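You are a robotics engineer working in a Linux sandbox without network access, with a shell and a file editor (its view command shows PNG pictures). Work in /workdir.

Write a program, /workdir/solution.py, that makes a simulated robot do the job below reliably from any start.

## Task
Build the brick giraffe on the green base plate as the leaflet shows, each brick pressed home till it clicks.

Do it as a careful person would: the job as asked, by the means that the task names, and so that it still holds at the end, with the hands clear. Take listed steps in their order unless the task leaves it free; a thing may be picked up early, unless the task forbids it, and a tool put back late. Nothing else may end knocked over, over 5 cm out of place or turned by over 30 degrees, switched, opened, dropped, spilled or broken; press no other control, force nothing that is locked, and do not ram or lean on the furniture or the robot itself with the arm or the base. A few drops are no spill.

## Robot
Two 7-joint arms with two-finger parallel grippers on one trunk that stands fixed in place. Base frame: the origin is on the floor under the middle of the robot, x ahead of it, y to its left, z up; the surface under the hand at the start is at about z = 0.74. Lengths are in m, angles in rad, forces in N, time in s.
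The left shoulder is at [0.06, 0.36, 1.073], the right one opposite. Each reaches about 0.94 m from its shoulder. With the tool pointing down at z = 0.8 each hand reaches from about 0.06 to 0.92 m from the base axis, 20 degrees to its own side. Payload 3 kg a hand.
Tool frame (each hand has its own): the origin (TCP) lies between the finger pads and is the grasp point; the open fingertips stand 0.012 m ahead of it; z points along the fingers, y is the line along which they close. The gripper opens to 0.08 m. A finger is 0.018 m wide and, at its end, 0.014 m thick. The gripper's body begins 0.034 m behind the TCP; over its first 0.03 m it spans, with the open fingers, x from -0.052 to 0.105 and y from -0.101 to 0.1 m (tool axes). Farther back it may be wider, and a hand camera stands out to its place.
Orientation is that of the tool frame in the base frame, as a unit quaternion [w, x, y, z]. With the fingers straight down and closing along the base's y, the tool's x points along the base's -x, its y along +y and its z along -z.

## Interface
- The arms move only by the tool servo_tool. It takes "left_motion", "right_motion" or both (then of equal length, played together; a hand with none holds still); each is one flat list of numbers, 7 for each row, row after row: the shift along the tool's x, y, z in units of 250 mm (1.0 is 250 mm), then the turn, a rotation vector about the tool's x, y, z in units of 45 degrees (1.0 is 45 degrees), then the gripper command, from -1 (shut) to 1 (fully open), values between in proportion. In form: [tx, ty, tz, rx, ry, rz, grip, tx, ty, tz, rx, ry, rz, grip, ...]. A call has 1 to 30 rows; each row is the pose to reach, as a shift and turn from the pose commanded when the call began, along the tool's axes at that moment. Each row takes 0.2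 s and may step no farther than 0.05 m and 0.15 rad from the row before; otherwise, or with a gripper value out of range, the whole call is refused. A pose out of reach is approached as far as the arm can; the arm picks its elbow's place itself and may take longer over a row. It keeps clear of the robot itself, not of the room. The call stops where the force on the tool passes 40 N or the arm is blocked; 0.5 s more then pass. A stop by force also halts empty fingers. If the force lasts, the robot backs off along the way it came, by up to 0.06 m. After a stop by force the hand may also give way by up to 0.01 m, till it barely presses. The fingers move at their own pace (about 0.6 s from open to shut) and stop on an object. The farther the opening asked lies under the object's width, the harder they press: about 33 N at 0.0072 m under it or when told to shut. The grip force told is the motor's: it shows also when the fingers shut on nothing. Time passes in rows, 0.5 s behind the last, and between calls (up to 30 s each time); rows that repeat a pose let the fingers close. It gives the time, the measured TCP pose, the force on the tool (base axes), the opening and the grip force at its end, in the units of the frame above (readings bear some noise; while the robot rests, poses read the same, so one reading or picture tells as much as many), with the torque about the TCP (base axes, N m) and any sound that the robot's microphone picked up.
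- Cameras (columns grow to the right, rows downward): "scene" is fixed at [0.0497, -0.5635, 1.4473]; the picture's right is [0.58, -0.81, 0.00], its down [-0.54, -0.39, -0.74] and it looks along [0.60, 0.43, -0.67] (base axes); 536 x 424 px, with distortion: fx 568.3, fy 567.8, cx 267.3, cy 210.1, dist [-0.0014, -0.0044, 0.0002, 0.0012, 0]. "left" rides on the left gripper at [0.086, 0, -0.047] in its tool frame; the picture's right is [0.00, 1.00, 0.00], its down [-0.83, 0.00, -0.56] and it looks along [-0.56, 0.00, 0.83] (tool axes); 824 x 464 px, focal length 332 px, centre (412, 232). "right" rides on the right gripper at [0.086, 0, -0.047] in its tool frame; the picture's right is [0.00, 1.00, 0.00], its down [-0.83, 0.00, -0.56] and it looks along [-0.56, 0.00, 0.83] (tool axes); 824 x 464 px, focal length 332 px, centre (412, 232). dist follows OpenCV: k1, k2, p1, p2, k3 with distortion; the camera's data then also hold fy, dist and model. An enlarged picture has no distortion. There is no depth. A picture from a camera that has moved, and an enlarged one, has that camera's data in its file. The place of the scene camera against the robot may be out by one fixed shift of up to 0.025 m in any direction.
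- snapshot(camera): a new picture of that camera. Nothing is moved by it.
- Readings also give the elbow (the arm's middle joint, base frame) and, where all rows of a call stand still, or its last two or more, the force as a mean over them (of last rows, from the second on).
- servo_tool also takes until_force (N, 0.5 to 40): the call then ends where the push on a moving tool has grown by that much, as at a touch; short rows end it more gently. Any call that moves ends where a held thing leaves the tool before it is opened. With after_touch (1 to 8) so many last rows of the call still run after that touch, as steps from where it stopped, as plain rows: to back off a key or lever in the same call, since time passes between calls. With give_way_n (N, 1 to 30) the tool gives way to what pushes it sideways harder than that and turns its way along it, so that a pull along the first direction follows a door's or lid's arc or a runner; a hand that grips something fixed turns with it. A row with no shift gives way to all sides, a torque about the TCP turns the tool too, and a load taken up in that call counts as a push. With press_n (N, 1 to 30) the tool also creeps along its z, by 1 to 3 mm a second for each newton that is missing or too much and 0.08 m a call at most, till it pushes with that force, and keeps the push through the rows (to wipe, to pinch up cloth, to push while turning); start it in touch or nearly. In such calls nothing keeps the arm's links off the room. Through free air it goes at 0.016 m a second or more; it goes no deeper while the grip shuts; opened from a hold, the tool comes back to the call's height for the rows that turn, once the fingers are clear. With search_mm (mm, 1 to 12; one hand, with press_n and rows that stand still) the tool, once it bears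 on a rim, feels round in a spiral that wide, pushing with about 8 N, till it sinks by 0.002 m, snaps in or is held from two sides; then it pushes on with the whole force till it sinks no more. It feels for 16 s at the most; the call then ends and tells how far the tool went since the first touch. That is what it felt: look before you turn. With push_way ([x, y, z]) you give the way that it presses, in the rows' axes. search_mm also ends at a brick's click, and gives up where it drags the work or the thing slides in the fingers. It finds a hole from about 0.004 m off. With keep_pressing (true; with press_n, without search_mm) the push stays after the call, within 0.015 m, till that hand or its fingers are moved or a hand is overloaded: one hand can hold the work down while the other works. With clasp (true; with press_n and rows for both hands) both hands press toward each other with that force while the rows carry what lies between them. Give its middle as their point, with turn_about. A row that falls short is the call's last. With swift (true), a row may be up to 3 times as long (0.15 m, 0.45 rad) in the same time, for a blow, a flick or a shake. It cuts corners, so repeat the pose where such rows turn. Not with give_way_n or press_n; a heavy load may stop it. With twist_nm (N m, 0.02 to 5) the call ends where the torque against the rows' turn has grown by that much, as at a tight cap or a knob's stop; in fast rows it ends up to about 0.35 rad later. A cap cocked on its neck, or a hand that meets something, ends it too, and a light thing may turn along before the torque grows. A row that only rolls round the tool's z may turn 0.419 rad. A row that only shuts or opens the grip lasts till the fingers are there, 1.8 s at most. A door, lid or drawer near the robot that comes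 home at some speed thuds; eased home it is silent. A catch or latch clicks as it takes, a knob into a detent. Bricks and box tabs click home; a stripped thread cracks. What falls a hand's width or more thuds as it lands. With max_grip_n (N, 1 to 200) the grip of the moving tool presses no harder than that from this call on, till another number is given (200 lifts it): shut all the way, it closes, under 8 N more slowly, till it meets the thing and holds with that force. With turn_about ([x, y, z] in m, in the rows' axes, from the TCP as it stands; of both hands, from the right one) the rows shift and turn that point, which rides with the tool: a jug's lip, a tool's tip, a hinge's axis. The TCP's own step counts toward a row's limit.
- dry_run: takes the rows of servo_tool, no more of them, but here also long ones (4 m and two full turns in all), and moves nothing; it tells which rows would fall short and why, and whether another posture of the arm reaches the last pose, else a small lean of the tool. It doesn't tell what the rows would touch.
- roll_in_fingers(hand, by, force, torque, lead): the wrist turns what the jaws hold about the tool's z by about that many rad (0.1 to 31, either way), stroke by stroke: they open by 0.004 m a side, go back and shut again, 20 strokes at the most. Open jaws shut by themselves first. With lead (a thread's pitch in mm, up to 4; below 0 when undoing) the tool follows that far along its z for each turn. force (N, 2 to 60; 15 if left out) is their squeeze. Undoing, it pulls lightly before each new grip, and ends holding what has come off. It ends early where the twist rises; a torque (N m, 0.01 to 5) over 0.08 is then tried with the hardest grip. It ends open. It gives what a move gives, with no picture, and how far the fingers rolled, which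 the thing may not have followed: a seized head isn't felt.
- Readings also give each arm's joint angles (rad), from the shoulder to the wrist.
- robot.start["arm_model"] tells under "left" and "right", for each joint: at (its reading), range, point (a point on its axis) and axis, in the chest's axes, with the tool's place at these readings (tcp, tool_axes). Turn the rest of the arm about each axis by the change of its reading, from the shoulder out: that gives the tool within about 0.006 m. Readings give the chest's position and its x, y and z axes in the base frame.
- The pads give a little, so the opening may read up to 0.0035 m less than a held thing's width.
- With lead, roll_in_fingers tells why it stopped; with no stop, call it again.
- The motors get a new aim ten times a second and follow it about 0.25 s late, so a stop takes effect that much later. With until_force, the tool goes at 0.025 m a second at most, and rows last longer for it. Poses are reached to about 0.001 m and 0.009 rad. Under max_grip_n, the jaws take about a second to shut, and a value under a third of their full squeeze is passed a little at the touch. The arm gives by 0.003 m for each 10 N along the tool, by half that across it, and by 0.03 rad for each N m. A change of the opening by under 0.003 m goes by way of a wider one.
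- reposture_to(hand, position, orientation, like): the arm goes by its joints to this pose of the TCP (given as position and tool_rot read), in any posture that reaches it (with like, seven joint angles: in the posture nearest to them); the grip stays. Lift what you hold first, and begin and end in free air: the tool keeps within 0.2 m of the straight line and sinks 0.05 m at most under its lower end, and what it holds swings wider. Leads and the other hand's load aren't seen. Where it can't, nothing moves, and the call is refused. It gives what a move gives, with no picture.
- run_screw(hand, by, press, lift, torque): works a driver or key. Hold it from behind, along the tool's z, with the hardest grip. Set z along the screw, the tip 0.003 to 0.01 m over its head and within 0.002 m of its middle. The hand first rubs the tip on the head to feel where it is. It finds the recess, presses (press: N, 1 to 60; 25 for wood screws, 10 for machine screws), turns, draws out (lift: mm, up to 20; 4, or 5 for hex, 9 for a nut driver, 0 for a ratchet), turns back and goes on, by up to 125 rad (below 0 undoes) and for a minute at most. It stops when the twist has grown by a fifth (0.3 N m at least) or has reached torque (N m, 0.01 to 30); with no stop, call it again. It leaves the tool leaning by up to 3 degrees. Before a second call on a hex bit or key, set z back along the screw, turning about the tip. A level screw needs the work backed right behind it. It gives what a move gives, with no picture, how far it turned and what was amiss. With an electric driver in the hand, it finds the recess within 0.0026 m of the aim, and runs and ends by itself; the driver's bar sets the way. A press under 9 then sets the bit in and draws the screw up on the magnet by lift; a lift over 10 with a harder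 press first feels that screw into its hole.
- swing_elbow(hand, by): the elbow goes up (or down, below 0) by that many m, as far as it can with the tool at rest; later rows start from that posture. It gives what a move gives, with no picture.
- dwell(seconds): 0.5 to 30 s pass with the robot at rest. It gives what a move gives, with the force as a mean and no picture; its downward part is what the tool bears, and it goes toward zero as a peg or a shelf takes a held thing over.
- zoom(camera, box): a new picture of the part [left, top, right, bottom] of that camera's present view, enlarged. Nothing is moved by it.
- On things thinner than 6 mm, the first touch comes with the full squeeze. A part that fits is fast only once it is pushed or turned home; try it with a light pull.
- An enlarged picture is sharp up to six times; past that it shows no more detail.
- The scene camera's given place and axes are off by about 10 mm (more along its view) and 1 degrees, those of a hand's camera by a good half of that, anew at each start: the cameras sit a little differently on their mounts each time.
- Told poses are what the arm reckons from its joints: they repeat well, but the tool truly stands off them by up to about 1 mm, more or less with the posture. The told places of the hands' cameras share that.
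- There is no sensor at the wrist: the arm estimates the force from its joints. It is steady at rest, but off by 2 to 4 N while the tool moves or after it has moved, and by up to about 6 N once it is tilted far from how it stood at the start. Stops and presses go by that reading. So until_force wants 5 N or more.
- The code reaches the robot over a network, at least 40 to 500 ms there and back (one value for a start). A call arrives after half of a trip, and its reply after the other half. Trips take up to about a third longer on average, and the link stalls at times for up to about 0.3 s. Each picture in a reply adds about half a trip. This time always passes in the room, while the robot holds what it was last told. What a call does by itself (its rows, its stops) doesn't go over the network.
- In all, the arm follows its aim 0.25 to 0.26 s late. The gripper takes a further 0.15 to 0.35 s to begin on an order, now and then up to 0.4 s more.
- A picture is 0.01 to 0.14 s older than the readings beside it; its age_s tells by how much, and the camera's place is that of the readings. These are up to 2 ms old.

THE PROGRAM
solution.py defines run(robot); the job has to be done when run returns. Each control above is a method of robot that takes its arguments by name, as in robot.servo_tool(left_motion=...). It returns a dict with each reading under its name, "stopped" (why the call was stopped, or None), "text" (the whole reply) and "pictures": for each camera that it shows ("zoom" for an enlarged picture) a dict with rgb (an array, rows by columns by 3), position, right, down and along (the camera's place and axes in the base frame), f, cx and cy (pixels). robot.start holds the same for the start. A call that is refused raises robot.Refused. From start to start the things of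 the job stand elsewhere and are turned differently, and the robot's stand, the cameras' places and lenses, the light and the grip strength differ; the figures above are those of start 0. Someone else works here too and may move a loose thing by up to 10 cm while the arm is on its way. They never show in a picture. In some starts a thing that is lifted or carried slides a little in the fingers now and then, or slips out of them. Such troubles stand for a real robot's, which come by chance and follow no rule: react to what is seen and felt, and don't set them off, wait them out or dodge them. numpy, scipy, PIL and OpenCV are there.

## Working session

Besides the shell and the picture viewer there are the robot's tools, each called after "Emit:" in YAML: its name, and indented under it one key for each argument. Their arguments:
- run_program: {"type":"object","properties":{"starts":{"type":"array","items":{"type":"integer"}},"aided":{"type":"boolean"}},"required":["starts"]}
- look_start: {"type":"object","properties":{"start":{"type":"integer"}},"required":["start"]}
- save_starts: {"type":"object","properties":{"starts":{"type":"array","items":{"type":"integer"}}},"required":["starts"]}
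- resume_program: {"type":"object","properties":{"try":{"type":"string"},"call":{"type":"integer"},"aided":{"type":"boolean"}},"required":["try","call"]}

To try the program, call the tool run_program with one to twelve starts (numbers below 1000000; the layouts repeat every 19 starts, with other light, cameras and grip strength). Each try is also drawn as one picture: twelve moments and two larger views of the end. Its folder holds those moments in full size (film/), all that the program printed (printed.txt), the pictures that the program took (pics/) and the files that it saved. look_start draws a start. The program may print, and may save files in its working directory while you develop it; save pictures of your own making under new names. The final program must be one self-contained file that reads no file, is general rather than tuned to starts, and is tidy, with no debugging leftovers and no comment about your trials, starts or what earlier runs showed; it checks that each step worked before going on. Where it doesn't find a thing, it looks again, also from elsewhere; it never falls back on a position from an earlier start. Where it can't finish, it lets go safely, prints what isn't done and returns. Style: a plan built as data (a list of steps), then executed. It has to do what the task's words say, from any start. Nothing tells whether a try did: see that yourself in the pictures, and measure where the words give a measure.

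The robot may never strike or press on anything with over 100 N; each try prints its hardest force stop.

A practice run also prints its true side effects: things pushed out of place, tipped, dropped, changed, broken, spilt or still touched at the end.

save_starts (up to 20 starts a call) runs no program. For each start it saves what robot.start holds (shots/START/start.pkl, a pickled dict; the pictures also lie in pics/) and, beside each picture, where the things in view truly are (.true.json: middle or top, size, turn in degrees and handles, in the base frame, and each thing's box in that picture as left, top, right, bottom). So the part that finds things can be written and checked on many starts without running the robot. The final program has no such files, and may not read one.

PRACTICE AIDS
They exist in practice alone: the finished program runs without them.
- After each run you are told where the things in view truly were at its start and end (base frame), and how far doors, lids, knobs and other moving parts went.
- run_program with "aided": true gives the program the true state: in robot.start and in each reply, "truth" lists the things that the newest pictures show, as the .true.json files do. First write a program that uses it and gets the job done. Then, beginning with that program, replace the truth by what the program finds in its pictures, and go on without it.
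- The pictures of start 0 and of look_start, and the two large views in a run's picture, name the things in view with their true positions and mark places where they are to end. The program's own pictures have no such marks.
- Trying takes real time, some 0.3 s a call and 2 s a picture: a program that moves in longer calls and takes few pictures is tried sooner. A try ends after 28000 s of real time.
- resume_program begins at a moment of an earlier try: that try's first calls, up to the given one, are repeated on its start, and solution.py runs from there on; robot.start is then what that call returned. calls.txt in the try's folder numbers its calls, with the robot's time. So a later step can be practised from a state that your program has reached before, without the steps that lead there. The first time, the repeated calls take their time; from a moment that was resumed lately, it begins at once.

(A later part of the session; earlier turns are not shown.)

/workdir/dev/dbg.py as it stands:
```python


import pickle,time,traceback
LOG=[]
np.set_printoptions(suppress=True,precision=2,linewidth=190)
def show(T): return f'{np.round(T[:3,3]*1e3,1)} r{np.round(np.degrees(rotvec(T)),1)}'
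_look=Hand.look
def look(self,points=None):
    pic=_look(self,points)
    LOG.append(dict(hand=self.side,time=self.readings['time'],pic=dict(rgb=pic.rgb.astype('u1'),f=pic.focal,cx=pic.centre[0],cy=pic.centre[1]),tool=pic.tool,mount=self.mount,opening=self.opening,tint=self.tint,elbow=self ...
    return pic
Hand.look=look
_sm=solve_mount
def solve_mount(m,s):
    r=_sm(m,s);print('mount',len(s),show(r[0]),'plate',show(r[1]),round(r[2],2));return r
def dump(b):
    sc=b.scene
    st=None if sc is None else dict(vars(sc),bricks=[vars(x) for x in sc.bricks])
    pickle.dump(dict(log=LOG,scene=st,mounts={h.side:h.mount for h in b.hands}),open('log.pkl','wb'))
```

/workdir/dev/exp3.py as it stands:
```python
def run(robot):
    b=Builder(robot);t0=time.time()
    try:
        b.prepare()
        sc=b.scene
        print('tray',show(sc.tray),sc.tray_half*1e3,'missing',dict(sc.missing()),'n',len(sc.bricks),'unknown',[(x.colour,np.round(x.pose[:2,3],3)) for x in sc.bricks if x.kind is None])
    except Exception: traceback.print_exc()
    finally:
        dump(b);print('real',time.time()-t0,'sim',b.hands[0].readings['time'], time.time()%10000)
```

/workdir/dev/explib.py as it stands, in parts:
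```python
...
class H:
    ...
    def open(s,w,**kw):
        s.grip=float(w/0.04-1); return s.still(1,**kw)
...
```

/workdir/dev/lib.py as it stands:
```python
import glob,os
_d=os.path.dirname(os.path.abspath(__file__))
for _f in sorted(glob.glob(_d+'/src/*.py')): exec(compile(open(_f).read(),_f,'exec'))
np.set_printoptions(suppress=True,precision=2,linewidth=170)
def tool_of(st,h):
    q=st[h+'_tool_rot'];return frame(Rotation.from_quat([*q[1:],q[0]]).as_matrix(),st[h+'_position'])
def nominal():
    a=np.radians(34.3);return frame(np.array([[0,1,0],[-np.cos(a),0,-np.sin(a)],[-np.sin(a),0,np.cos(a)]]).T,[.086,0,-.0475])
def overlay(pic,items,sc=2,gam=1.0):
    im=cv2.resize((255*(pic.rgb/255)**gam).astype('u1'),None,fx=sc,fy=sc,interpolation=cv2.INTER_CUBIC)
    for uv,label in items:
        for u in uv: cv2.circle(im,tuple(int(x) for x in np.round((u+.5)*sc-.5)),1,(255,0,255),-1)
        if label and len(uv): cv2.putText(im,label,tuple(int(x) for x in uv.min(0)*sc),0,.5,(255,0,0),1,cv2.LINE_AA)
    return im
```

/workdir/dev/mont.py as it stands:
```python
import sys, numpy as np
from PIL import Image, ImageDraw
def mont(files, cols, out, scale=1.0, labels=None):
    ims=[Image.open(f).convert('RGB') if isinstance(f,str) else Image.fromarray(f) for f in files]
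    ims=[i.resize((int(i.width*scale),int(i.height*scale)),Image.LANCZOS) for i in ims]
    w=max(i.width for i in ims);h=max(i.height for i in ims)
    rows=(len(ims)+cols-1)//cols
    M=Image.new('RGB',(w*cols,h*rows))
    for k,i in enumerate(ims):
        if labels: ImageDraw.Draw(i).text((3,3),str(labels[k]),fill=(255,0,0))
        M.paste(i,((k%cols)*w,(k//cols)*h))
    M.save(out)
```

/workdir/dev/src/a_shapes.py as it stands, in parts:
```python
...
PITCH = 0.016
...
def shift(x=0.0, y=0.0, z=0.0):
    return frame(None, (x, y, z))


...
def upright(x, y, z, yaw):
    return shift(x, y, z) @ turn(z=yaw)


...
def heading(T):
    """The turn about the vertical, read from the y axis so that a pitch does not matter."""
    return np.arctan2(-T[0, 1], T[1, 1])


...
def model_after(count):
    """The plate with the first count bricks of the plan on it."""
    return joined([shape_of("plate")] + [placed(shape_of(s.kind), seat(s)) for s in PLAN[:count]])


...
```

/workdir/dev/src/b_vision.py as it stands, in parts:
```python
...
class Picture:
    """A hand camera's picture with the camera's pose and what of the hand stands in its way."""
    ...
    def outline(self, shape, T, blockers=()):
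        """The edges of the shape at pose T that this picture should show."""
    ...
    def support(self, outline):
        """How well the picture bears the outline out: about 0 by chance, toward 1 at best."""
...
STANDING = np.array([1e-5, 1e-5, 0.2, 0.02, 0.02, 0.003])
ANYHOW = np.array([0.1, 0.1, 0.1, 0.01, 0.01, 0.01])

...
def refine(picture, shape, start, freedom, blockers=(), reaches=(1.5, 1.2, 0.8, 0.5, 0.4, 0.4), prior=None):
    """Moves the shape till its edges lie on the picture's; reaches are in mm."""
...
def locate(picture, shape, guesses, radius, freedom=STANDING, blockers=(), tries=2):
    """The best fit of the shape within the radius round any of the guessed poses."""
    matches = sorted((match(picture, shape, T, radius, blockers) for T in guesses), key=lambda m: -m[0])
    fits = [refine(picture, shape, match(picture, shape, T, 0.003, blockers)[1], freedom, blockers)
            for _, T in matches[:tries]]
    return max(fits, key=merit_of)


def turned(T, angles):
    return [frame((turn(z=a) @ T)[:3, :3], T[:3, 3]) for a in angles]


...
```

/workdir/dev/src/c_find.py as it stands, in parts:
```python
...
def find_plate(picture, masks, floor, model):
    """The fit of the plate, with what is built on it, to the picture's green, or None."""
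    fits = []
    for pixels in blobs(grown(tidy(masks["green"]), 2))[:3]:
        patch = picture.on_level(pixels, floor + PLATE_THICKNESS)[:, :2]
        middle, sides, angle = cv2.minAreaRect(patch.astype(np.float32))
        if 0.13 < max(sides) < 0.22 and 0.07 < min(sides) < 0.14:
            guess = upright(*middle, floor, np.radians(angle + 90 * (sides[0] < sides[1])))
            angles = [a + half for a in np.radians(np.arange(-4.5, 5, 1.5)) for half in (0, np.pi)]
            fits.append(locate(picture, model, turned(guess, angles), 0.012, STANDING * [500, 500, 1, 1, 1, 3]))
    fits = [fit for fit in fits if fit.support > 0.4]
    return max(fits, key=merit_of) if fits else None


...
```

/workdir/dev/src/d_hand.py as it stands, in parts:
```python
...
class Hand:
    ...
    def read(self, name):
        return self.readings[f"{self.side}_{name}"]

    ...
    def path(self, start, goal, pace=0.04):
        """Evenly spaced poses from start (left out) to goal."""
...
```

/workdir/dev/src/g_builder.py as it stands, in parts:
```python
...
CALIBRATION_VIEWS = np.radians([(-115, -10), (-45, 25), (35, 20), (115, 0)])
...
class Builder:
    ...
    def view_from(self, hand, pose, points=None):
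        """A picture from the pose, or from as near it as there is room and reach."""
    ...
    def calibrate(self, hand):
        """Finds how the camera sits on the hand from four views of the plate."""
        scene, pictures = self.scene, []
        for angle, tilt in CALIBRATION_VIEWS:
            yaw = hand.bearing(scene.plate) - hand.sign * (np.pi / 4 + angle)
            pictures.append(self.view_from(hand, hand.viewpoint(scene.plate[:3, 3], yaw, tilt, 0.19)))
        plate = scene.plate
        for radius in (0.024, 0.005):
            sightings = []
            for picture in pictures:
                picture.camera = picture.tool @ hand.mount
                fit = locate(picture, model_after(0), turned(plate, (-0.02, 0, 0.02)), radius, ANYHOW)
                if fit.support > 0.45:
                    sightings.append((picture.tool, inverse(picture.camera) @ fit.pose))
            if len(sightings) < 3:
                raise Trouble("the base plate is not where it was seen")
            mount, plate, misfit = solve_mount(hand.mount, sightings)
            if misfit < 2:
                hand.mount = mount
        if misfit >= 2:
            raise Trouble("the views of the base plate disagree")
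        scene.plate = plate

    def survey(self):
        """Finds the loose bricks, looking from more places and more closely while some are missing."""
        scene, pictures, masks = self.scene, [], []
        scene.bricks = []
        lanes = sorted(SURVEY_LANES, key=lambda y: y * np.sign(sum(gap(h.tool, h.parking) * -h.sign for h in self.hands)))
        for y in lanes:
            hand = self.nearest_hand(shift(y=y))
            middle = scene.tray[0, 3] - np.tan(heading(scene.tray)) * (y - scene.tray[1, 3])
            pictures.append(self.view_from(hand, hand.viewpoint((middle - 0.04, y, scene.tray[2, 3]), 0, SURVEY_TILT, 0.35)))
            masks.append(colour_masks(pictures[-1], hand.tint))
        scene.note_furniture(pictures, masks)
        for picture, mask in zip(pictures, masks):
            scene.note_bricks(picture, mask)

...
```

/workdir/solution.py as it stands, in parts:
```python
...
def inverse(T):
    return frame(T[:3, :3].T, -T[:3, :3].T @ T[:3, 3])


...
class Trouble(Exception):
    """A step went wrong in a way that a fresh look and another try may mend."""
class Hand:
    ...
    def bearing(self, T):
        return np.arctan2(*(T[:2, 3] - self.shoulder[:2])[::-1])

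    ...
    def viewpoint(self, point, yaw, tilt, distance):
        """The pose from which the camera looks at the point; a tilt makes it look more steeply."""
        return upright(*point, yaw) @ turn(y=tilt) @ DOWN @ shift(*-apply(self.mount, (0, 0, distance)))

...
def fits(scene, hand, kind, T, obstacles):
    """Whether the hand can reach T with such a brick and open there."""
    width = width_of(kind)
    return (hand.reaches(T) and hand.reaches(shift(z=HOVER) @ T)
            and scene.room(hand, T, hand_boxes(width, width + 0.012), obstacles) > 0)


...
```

View /workdir/dev/m1.png

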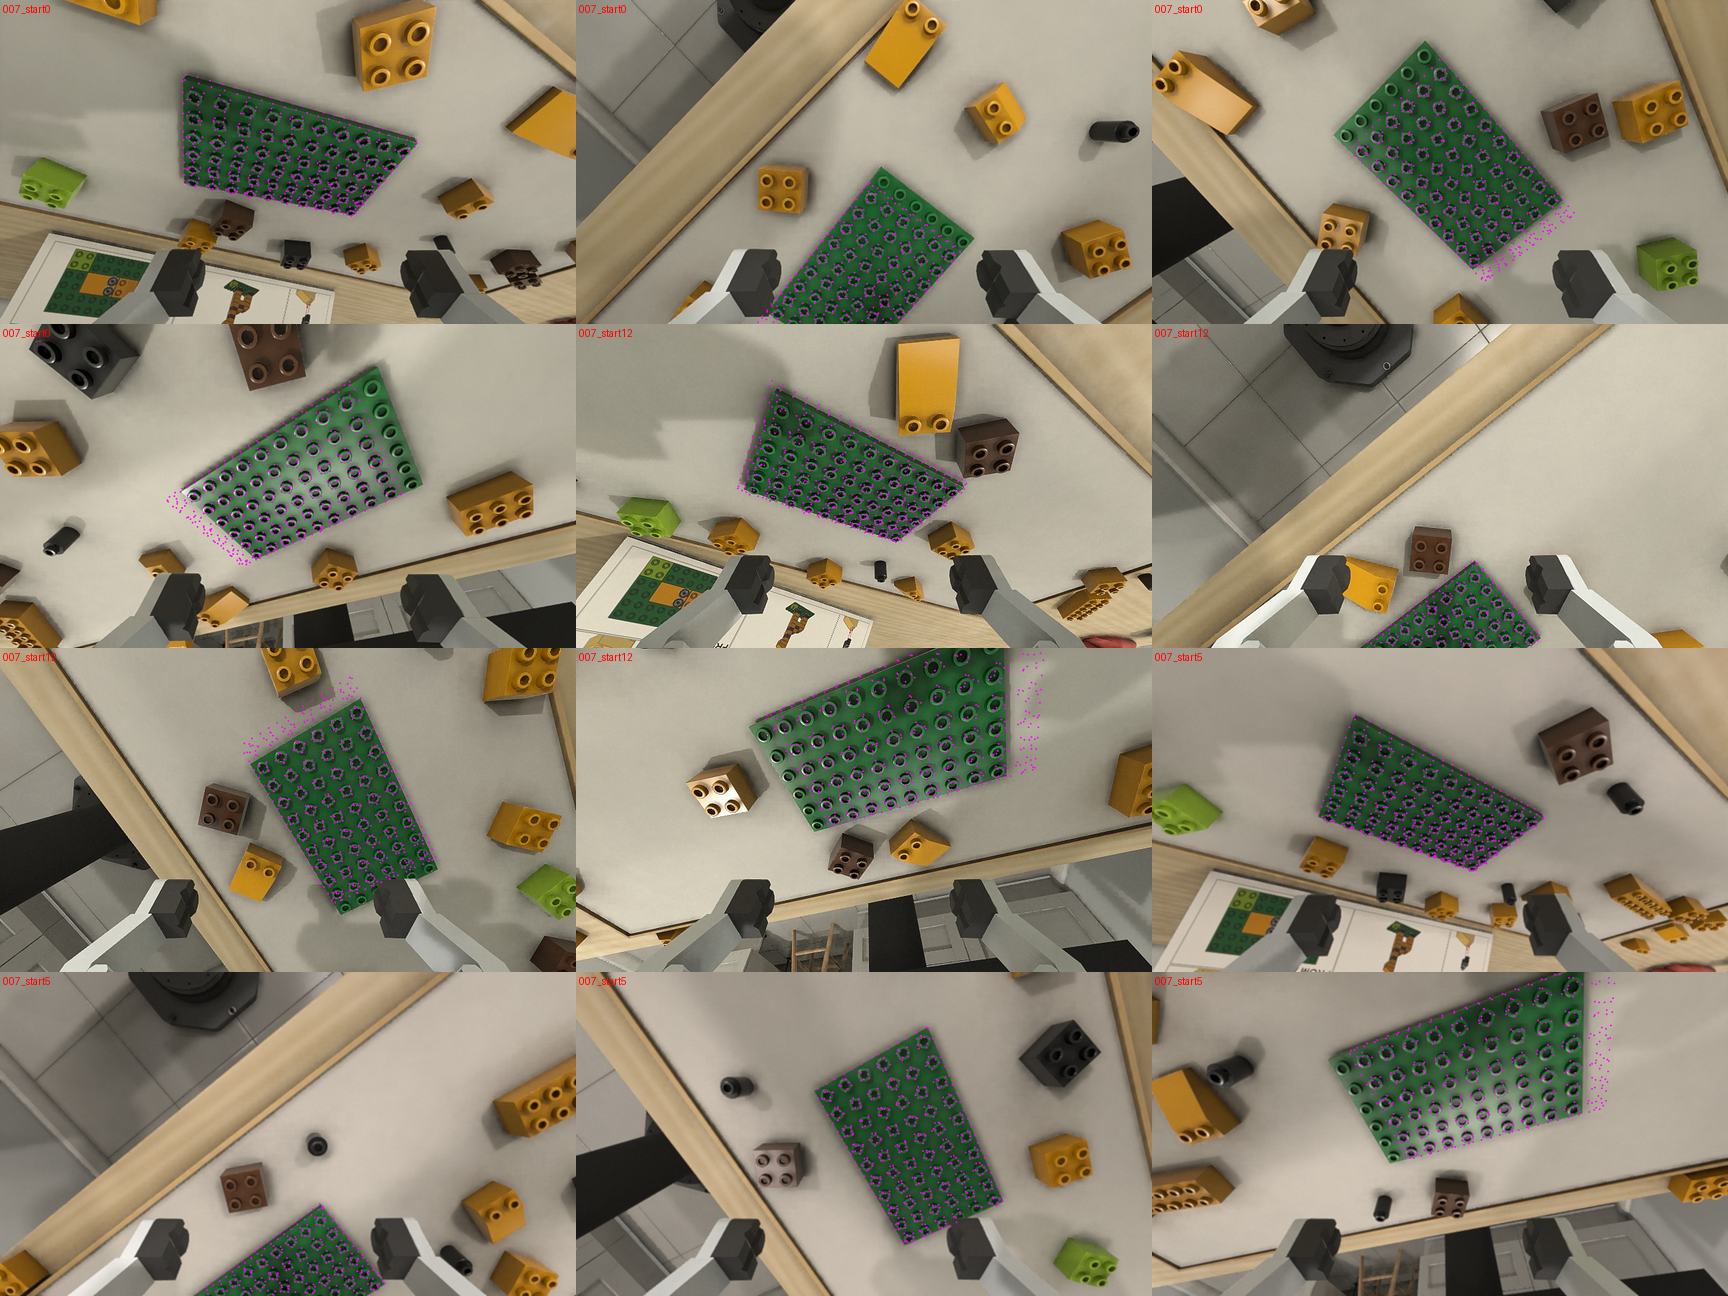

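```bash
cd /workdir && python3 - <<'E'
p='dev/src/b_vision.py';s=open(p).read()
s=s.replace('''def turned(T, angles):''','''def on_right_studs(picture, model, fit, freedom, blockers=()):
    """The fit, or one some studs aside if that does better: rows of studs all look alike."""
    for _ in range(4):
        poses = [fit.pose @ shift(x * PITCH, y * PITCH) for x, y in ((1, 0), (-1, 0), (0, 1), (0, -1))]
        pose = max(poses, key=lambda T: picture.support(picture.outline(model, T, blockers)))
        other = refine(picture, model, pose, freedom, blockers)
        if other.support <= fit.support:
            break
        fit = other
    return fit


def turned(T, angles):''')
open(p,'w').write(s)
E
cat > dev/t9.py <<'E'
import sys,pickle,time;sys.path.insert(0,'dev')
from lib import *
from mont import mont
ims=[];lab=[]
for run,tp in(('007_start0',(.619,-.155,-80)),('007_start12',(.707,-.148,91)),('007_start5',(.708,-.137,91))):
    L=pickle.load(open(f'runs/{run}/log.pkl','rb'));print(run,L['scene']['plate'][:3,3],np.degrees(heading(L['scene']['plate'])))
    true=upright(tp[0],tp[1],.749,np.radians(tp[2]))
    for e in L['log'][2:]:
        pic=Picture(e['pic'],e['tool'],e['mount'],e['opening']);t=time.time()
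        g=[shift(z=z)@T for z in(-.006,0,.006) for T in turned(L['scene']['plate'],(-.02,0,.02))]
        f0=locate(pic,model_after(0),g,.016,ANYHOW,tries=3)
        f=on_right_studs(pic,model_after(0),f0,ANYHOW)
        nb=[pic.support(pic.outline(model_after(0),f.pose@shift(x*PITCH,y*PITCH))) for x, y in ((1, 0), (-1, 0), (0, 1), (0, -1))]
        print(e['hand'],round(f0.support,2),round(f.support,2),round(f.seen,2),(f.pose[:3,3]-true[:3,3])*1e3,np.array(nb),round(time.time()-t,1))
E
python3 dev/t9.py
```

```text
007_start0 [ 0.62 -0.15  0.75] 100.24072661555259
left 0.87 0.87 3.83 [-6.5   3.35  2.88] [0.76 0.75 0.62 0.68] 1.8
left 0.86 0.86 3.63 [3.18 4.81 5.15] [0.72 0.8  0.64 0.7 ] 1.4
left 0.85 0.85 4.24 [ 5.71 -1.95  4.55] [0.73 0.75 0.66 0.67] 1.7
left 0.71 0.81 4.03 [ 1.04 -6.9   3.82] [0.71 0.7  0.63 0.59] 2.1
007_start12 [ 0.71 -0.15  0.75] 91.59292323294322
left 0.87 0.87 3.81 [ 3.7  -0.15 -6.74] [0.76 0.76 0.63 0.66] 1.7
left 0.86 0.86 2.02 [-1.76 -0.1  -8.02] [0.66 0.77 0.55 0.7 ] 0.7
left 0.84 0.84 4.15 [-1.07  2.19 -7.62] [0.75 0.75 0.66 0.64] 1.7
left 0.83 0.83 4.08 [-0.28  2.72 -7.35] [0.72 0.73 0.62 0.68] 1.6
007_start5 [ 0.71 -0.14  0.75] 91.24012042443756
left 0.82 0.82 3.77 [ 3.88  1.38 -2.71] [0.7  0.71 0.61 0.65] 1.7
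left 0.82 0.82 2.2 [ 0.31 -2.01 -5.56] [0.64 0.72 0.53 0.68] 0.8
left 0.83 0.83 4.11 [-3.56  0.61 -3.97] [0.73 0.73 0.64 0.64] 1.7
left 0.77 0.77 4.18 [-1.54  4.73 -2.67] [0.66 0.68 0.58 0.6 ] 1.7
right 0.74 0.85 3.83 [-0.87 10.25  5.19] [0.71 0.74 0.62 0.66] 2.1
right 0.52 0.86 4.43 [-3.88  4.96  9.27] [0.77 0.75 0.66 0.64] 2.1
right 0.57 0.8 4.17 [-4.57 -3.33  9.27] [0.7  0.7  0.63 0.63] 2.1
right 0.64 0.81 4.03 [ 6.16 -5.01  7.55] [0.69 0.69 0.64 0.58] 2.1
```

```bash
cd /workdir && python3 - <<'E'
p='dev/src/g_builder.py';s=open(p).read()
a=s.index('        scene, pictures = self.scene, []\n        for angle, tilt');b=s.index('    def survey')
s=s[:a]+'''        scene, model, sightings = self.scene, model_after(0), []
        guesses = [shift(z=z) @ T for z in (-0.009, -0.003, 0.003, 0.009) for T in turned(scene.plate, (-0.015, 0.015))]
        for angle, tilt in CALIBRATION_VIEWS:
            yaw = hand.bearing(scene.plate) - hand.sign * (np.pi / 4 + angle)
            picture = self.view_from(hand, hand.viewpoint(scene.plate[:3, 3], yaw, tilt, 0.19))
            fit = on_right_studs(picture, model, locate(picture, model, guesses, 0.016, ANYHOW, tries=3), ANYHOW)
            if fit.support > 0.55:
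                sightings.append((picture.tool, inverse(picture.camera) @ fit.pose))
        if len(sightings) < 3:
            raise Trouble("the base plate is not where it was seen")
        mount, plate, misfit = solve_mount(hand.mount, sightings)
        if misfit > 2:
            raise Trouble("the views of the base plate disagree")
        hand.mount, scene.plate = mount, plate

'''+s[b:]
open(p,'w').write(s)
p='dev/src/c_find.py';s=open(p).read()
s=s.replace('''            fits.append(locate(picture, model, turned(guess, angles), 0.012, STANDING * [500, 500, 1, 1, 1, 3]))''','''            fit = locate(picture, model, turned(guess, angles), 0.012, LYING)
            fits.append(on_right_studs(picture, model, fit, LYING))''')
open(p,'w').write(s)
p='dev/src/b_vision.py';s=open(p).read()
s=s.replace('''ANYHOW = ''','''LYING = np.array([0.005, 0.005, 0.2, 0.02, 0.02, 0.01])
ANYHOW = ''')
open(p,'w').write(s)
E
cat dev/src/*.py dev/dbg.py dev/exp3.py > solution.py; python3 -c "import solution"
```

```text
(no output)
```

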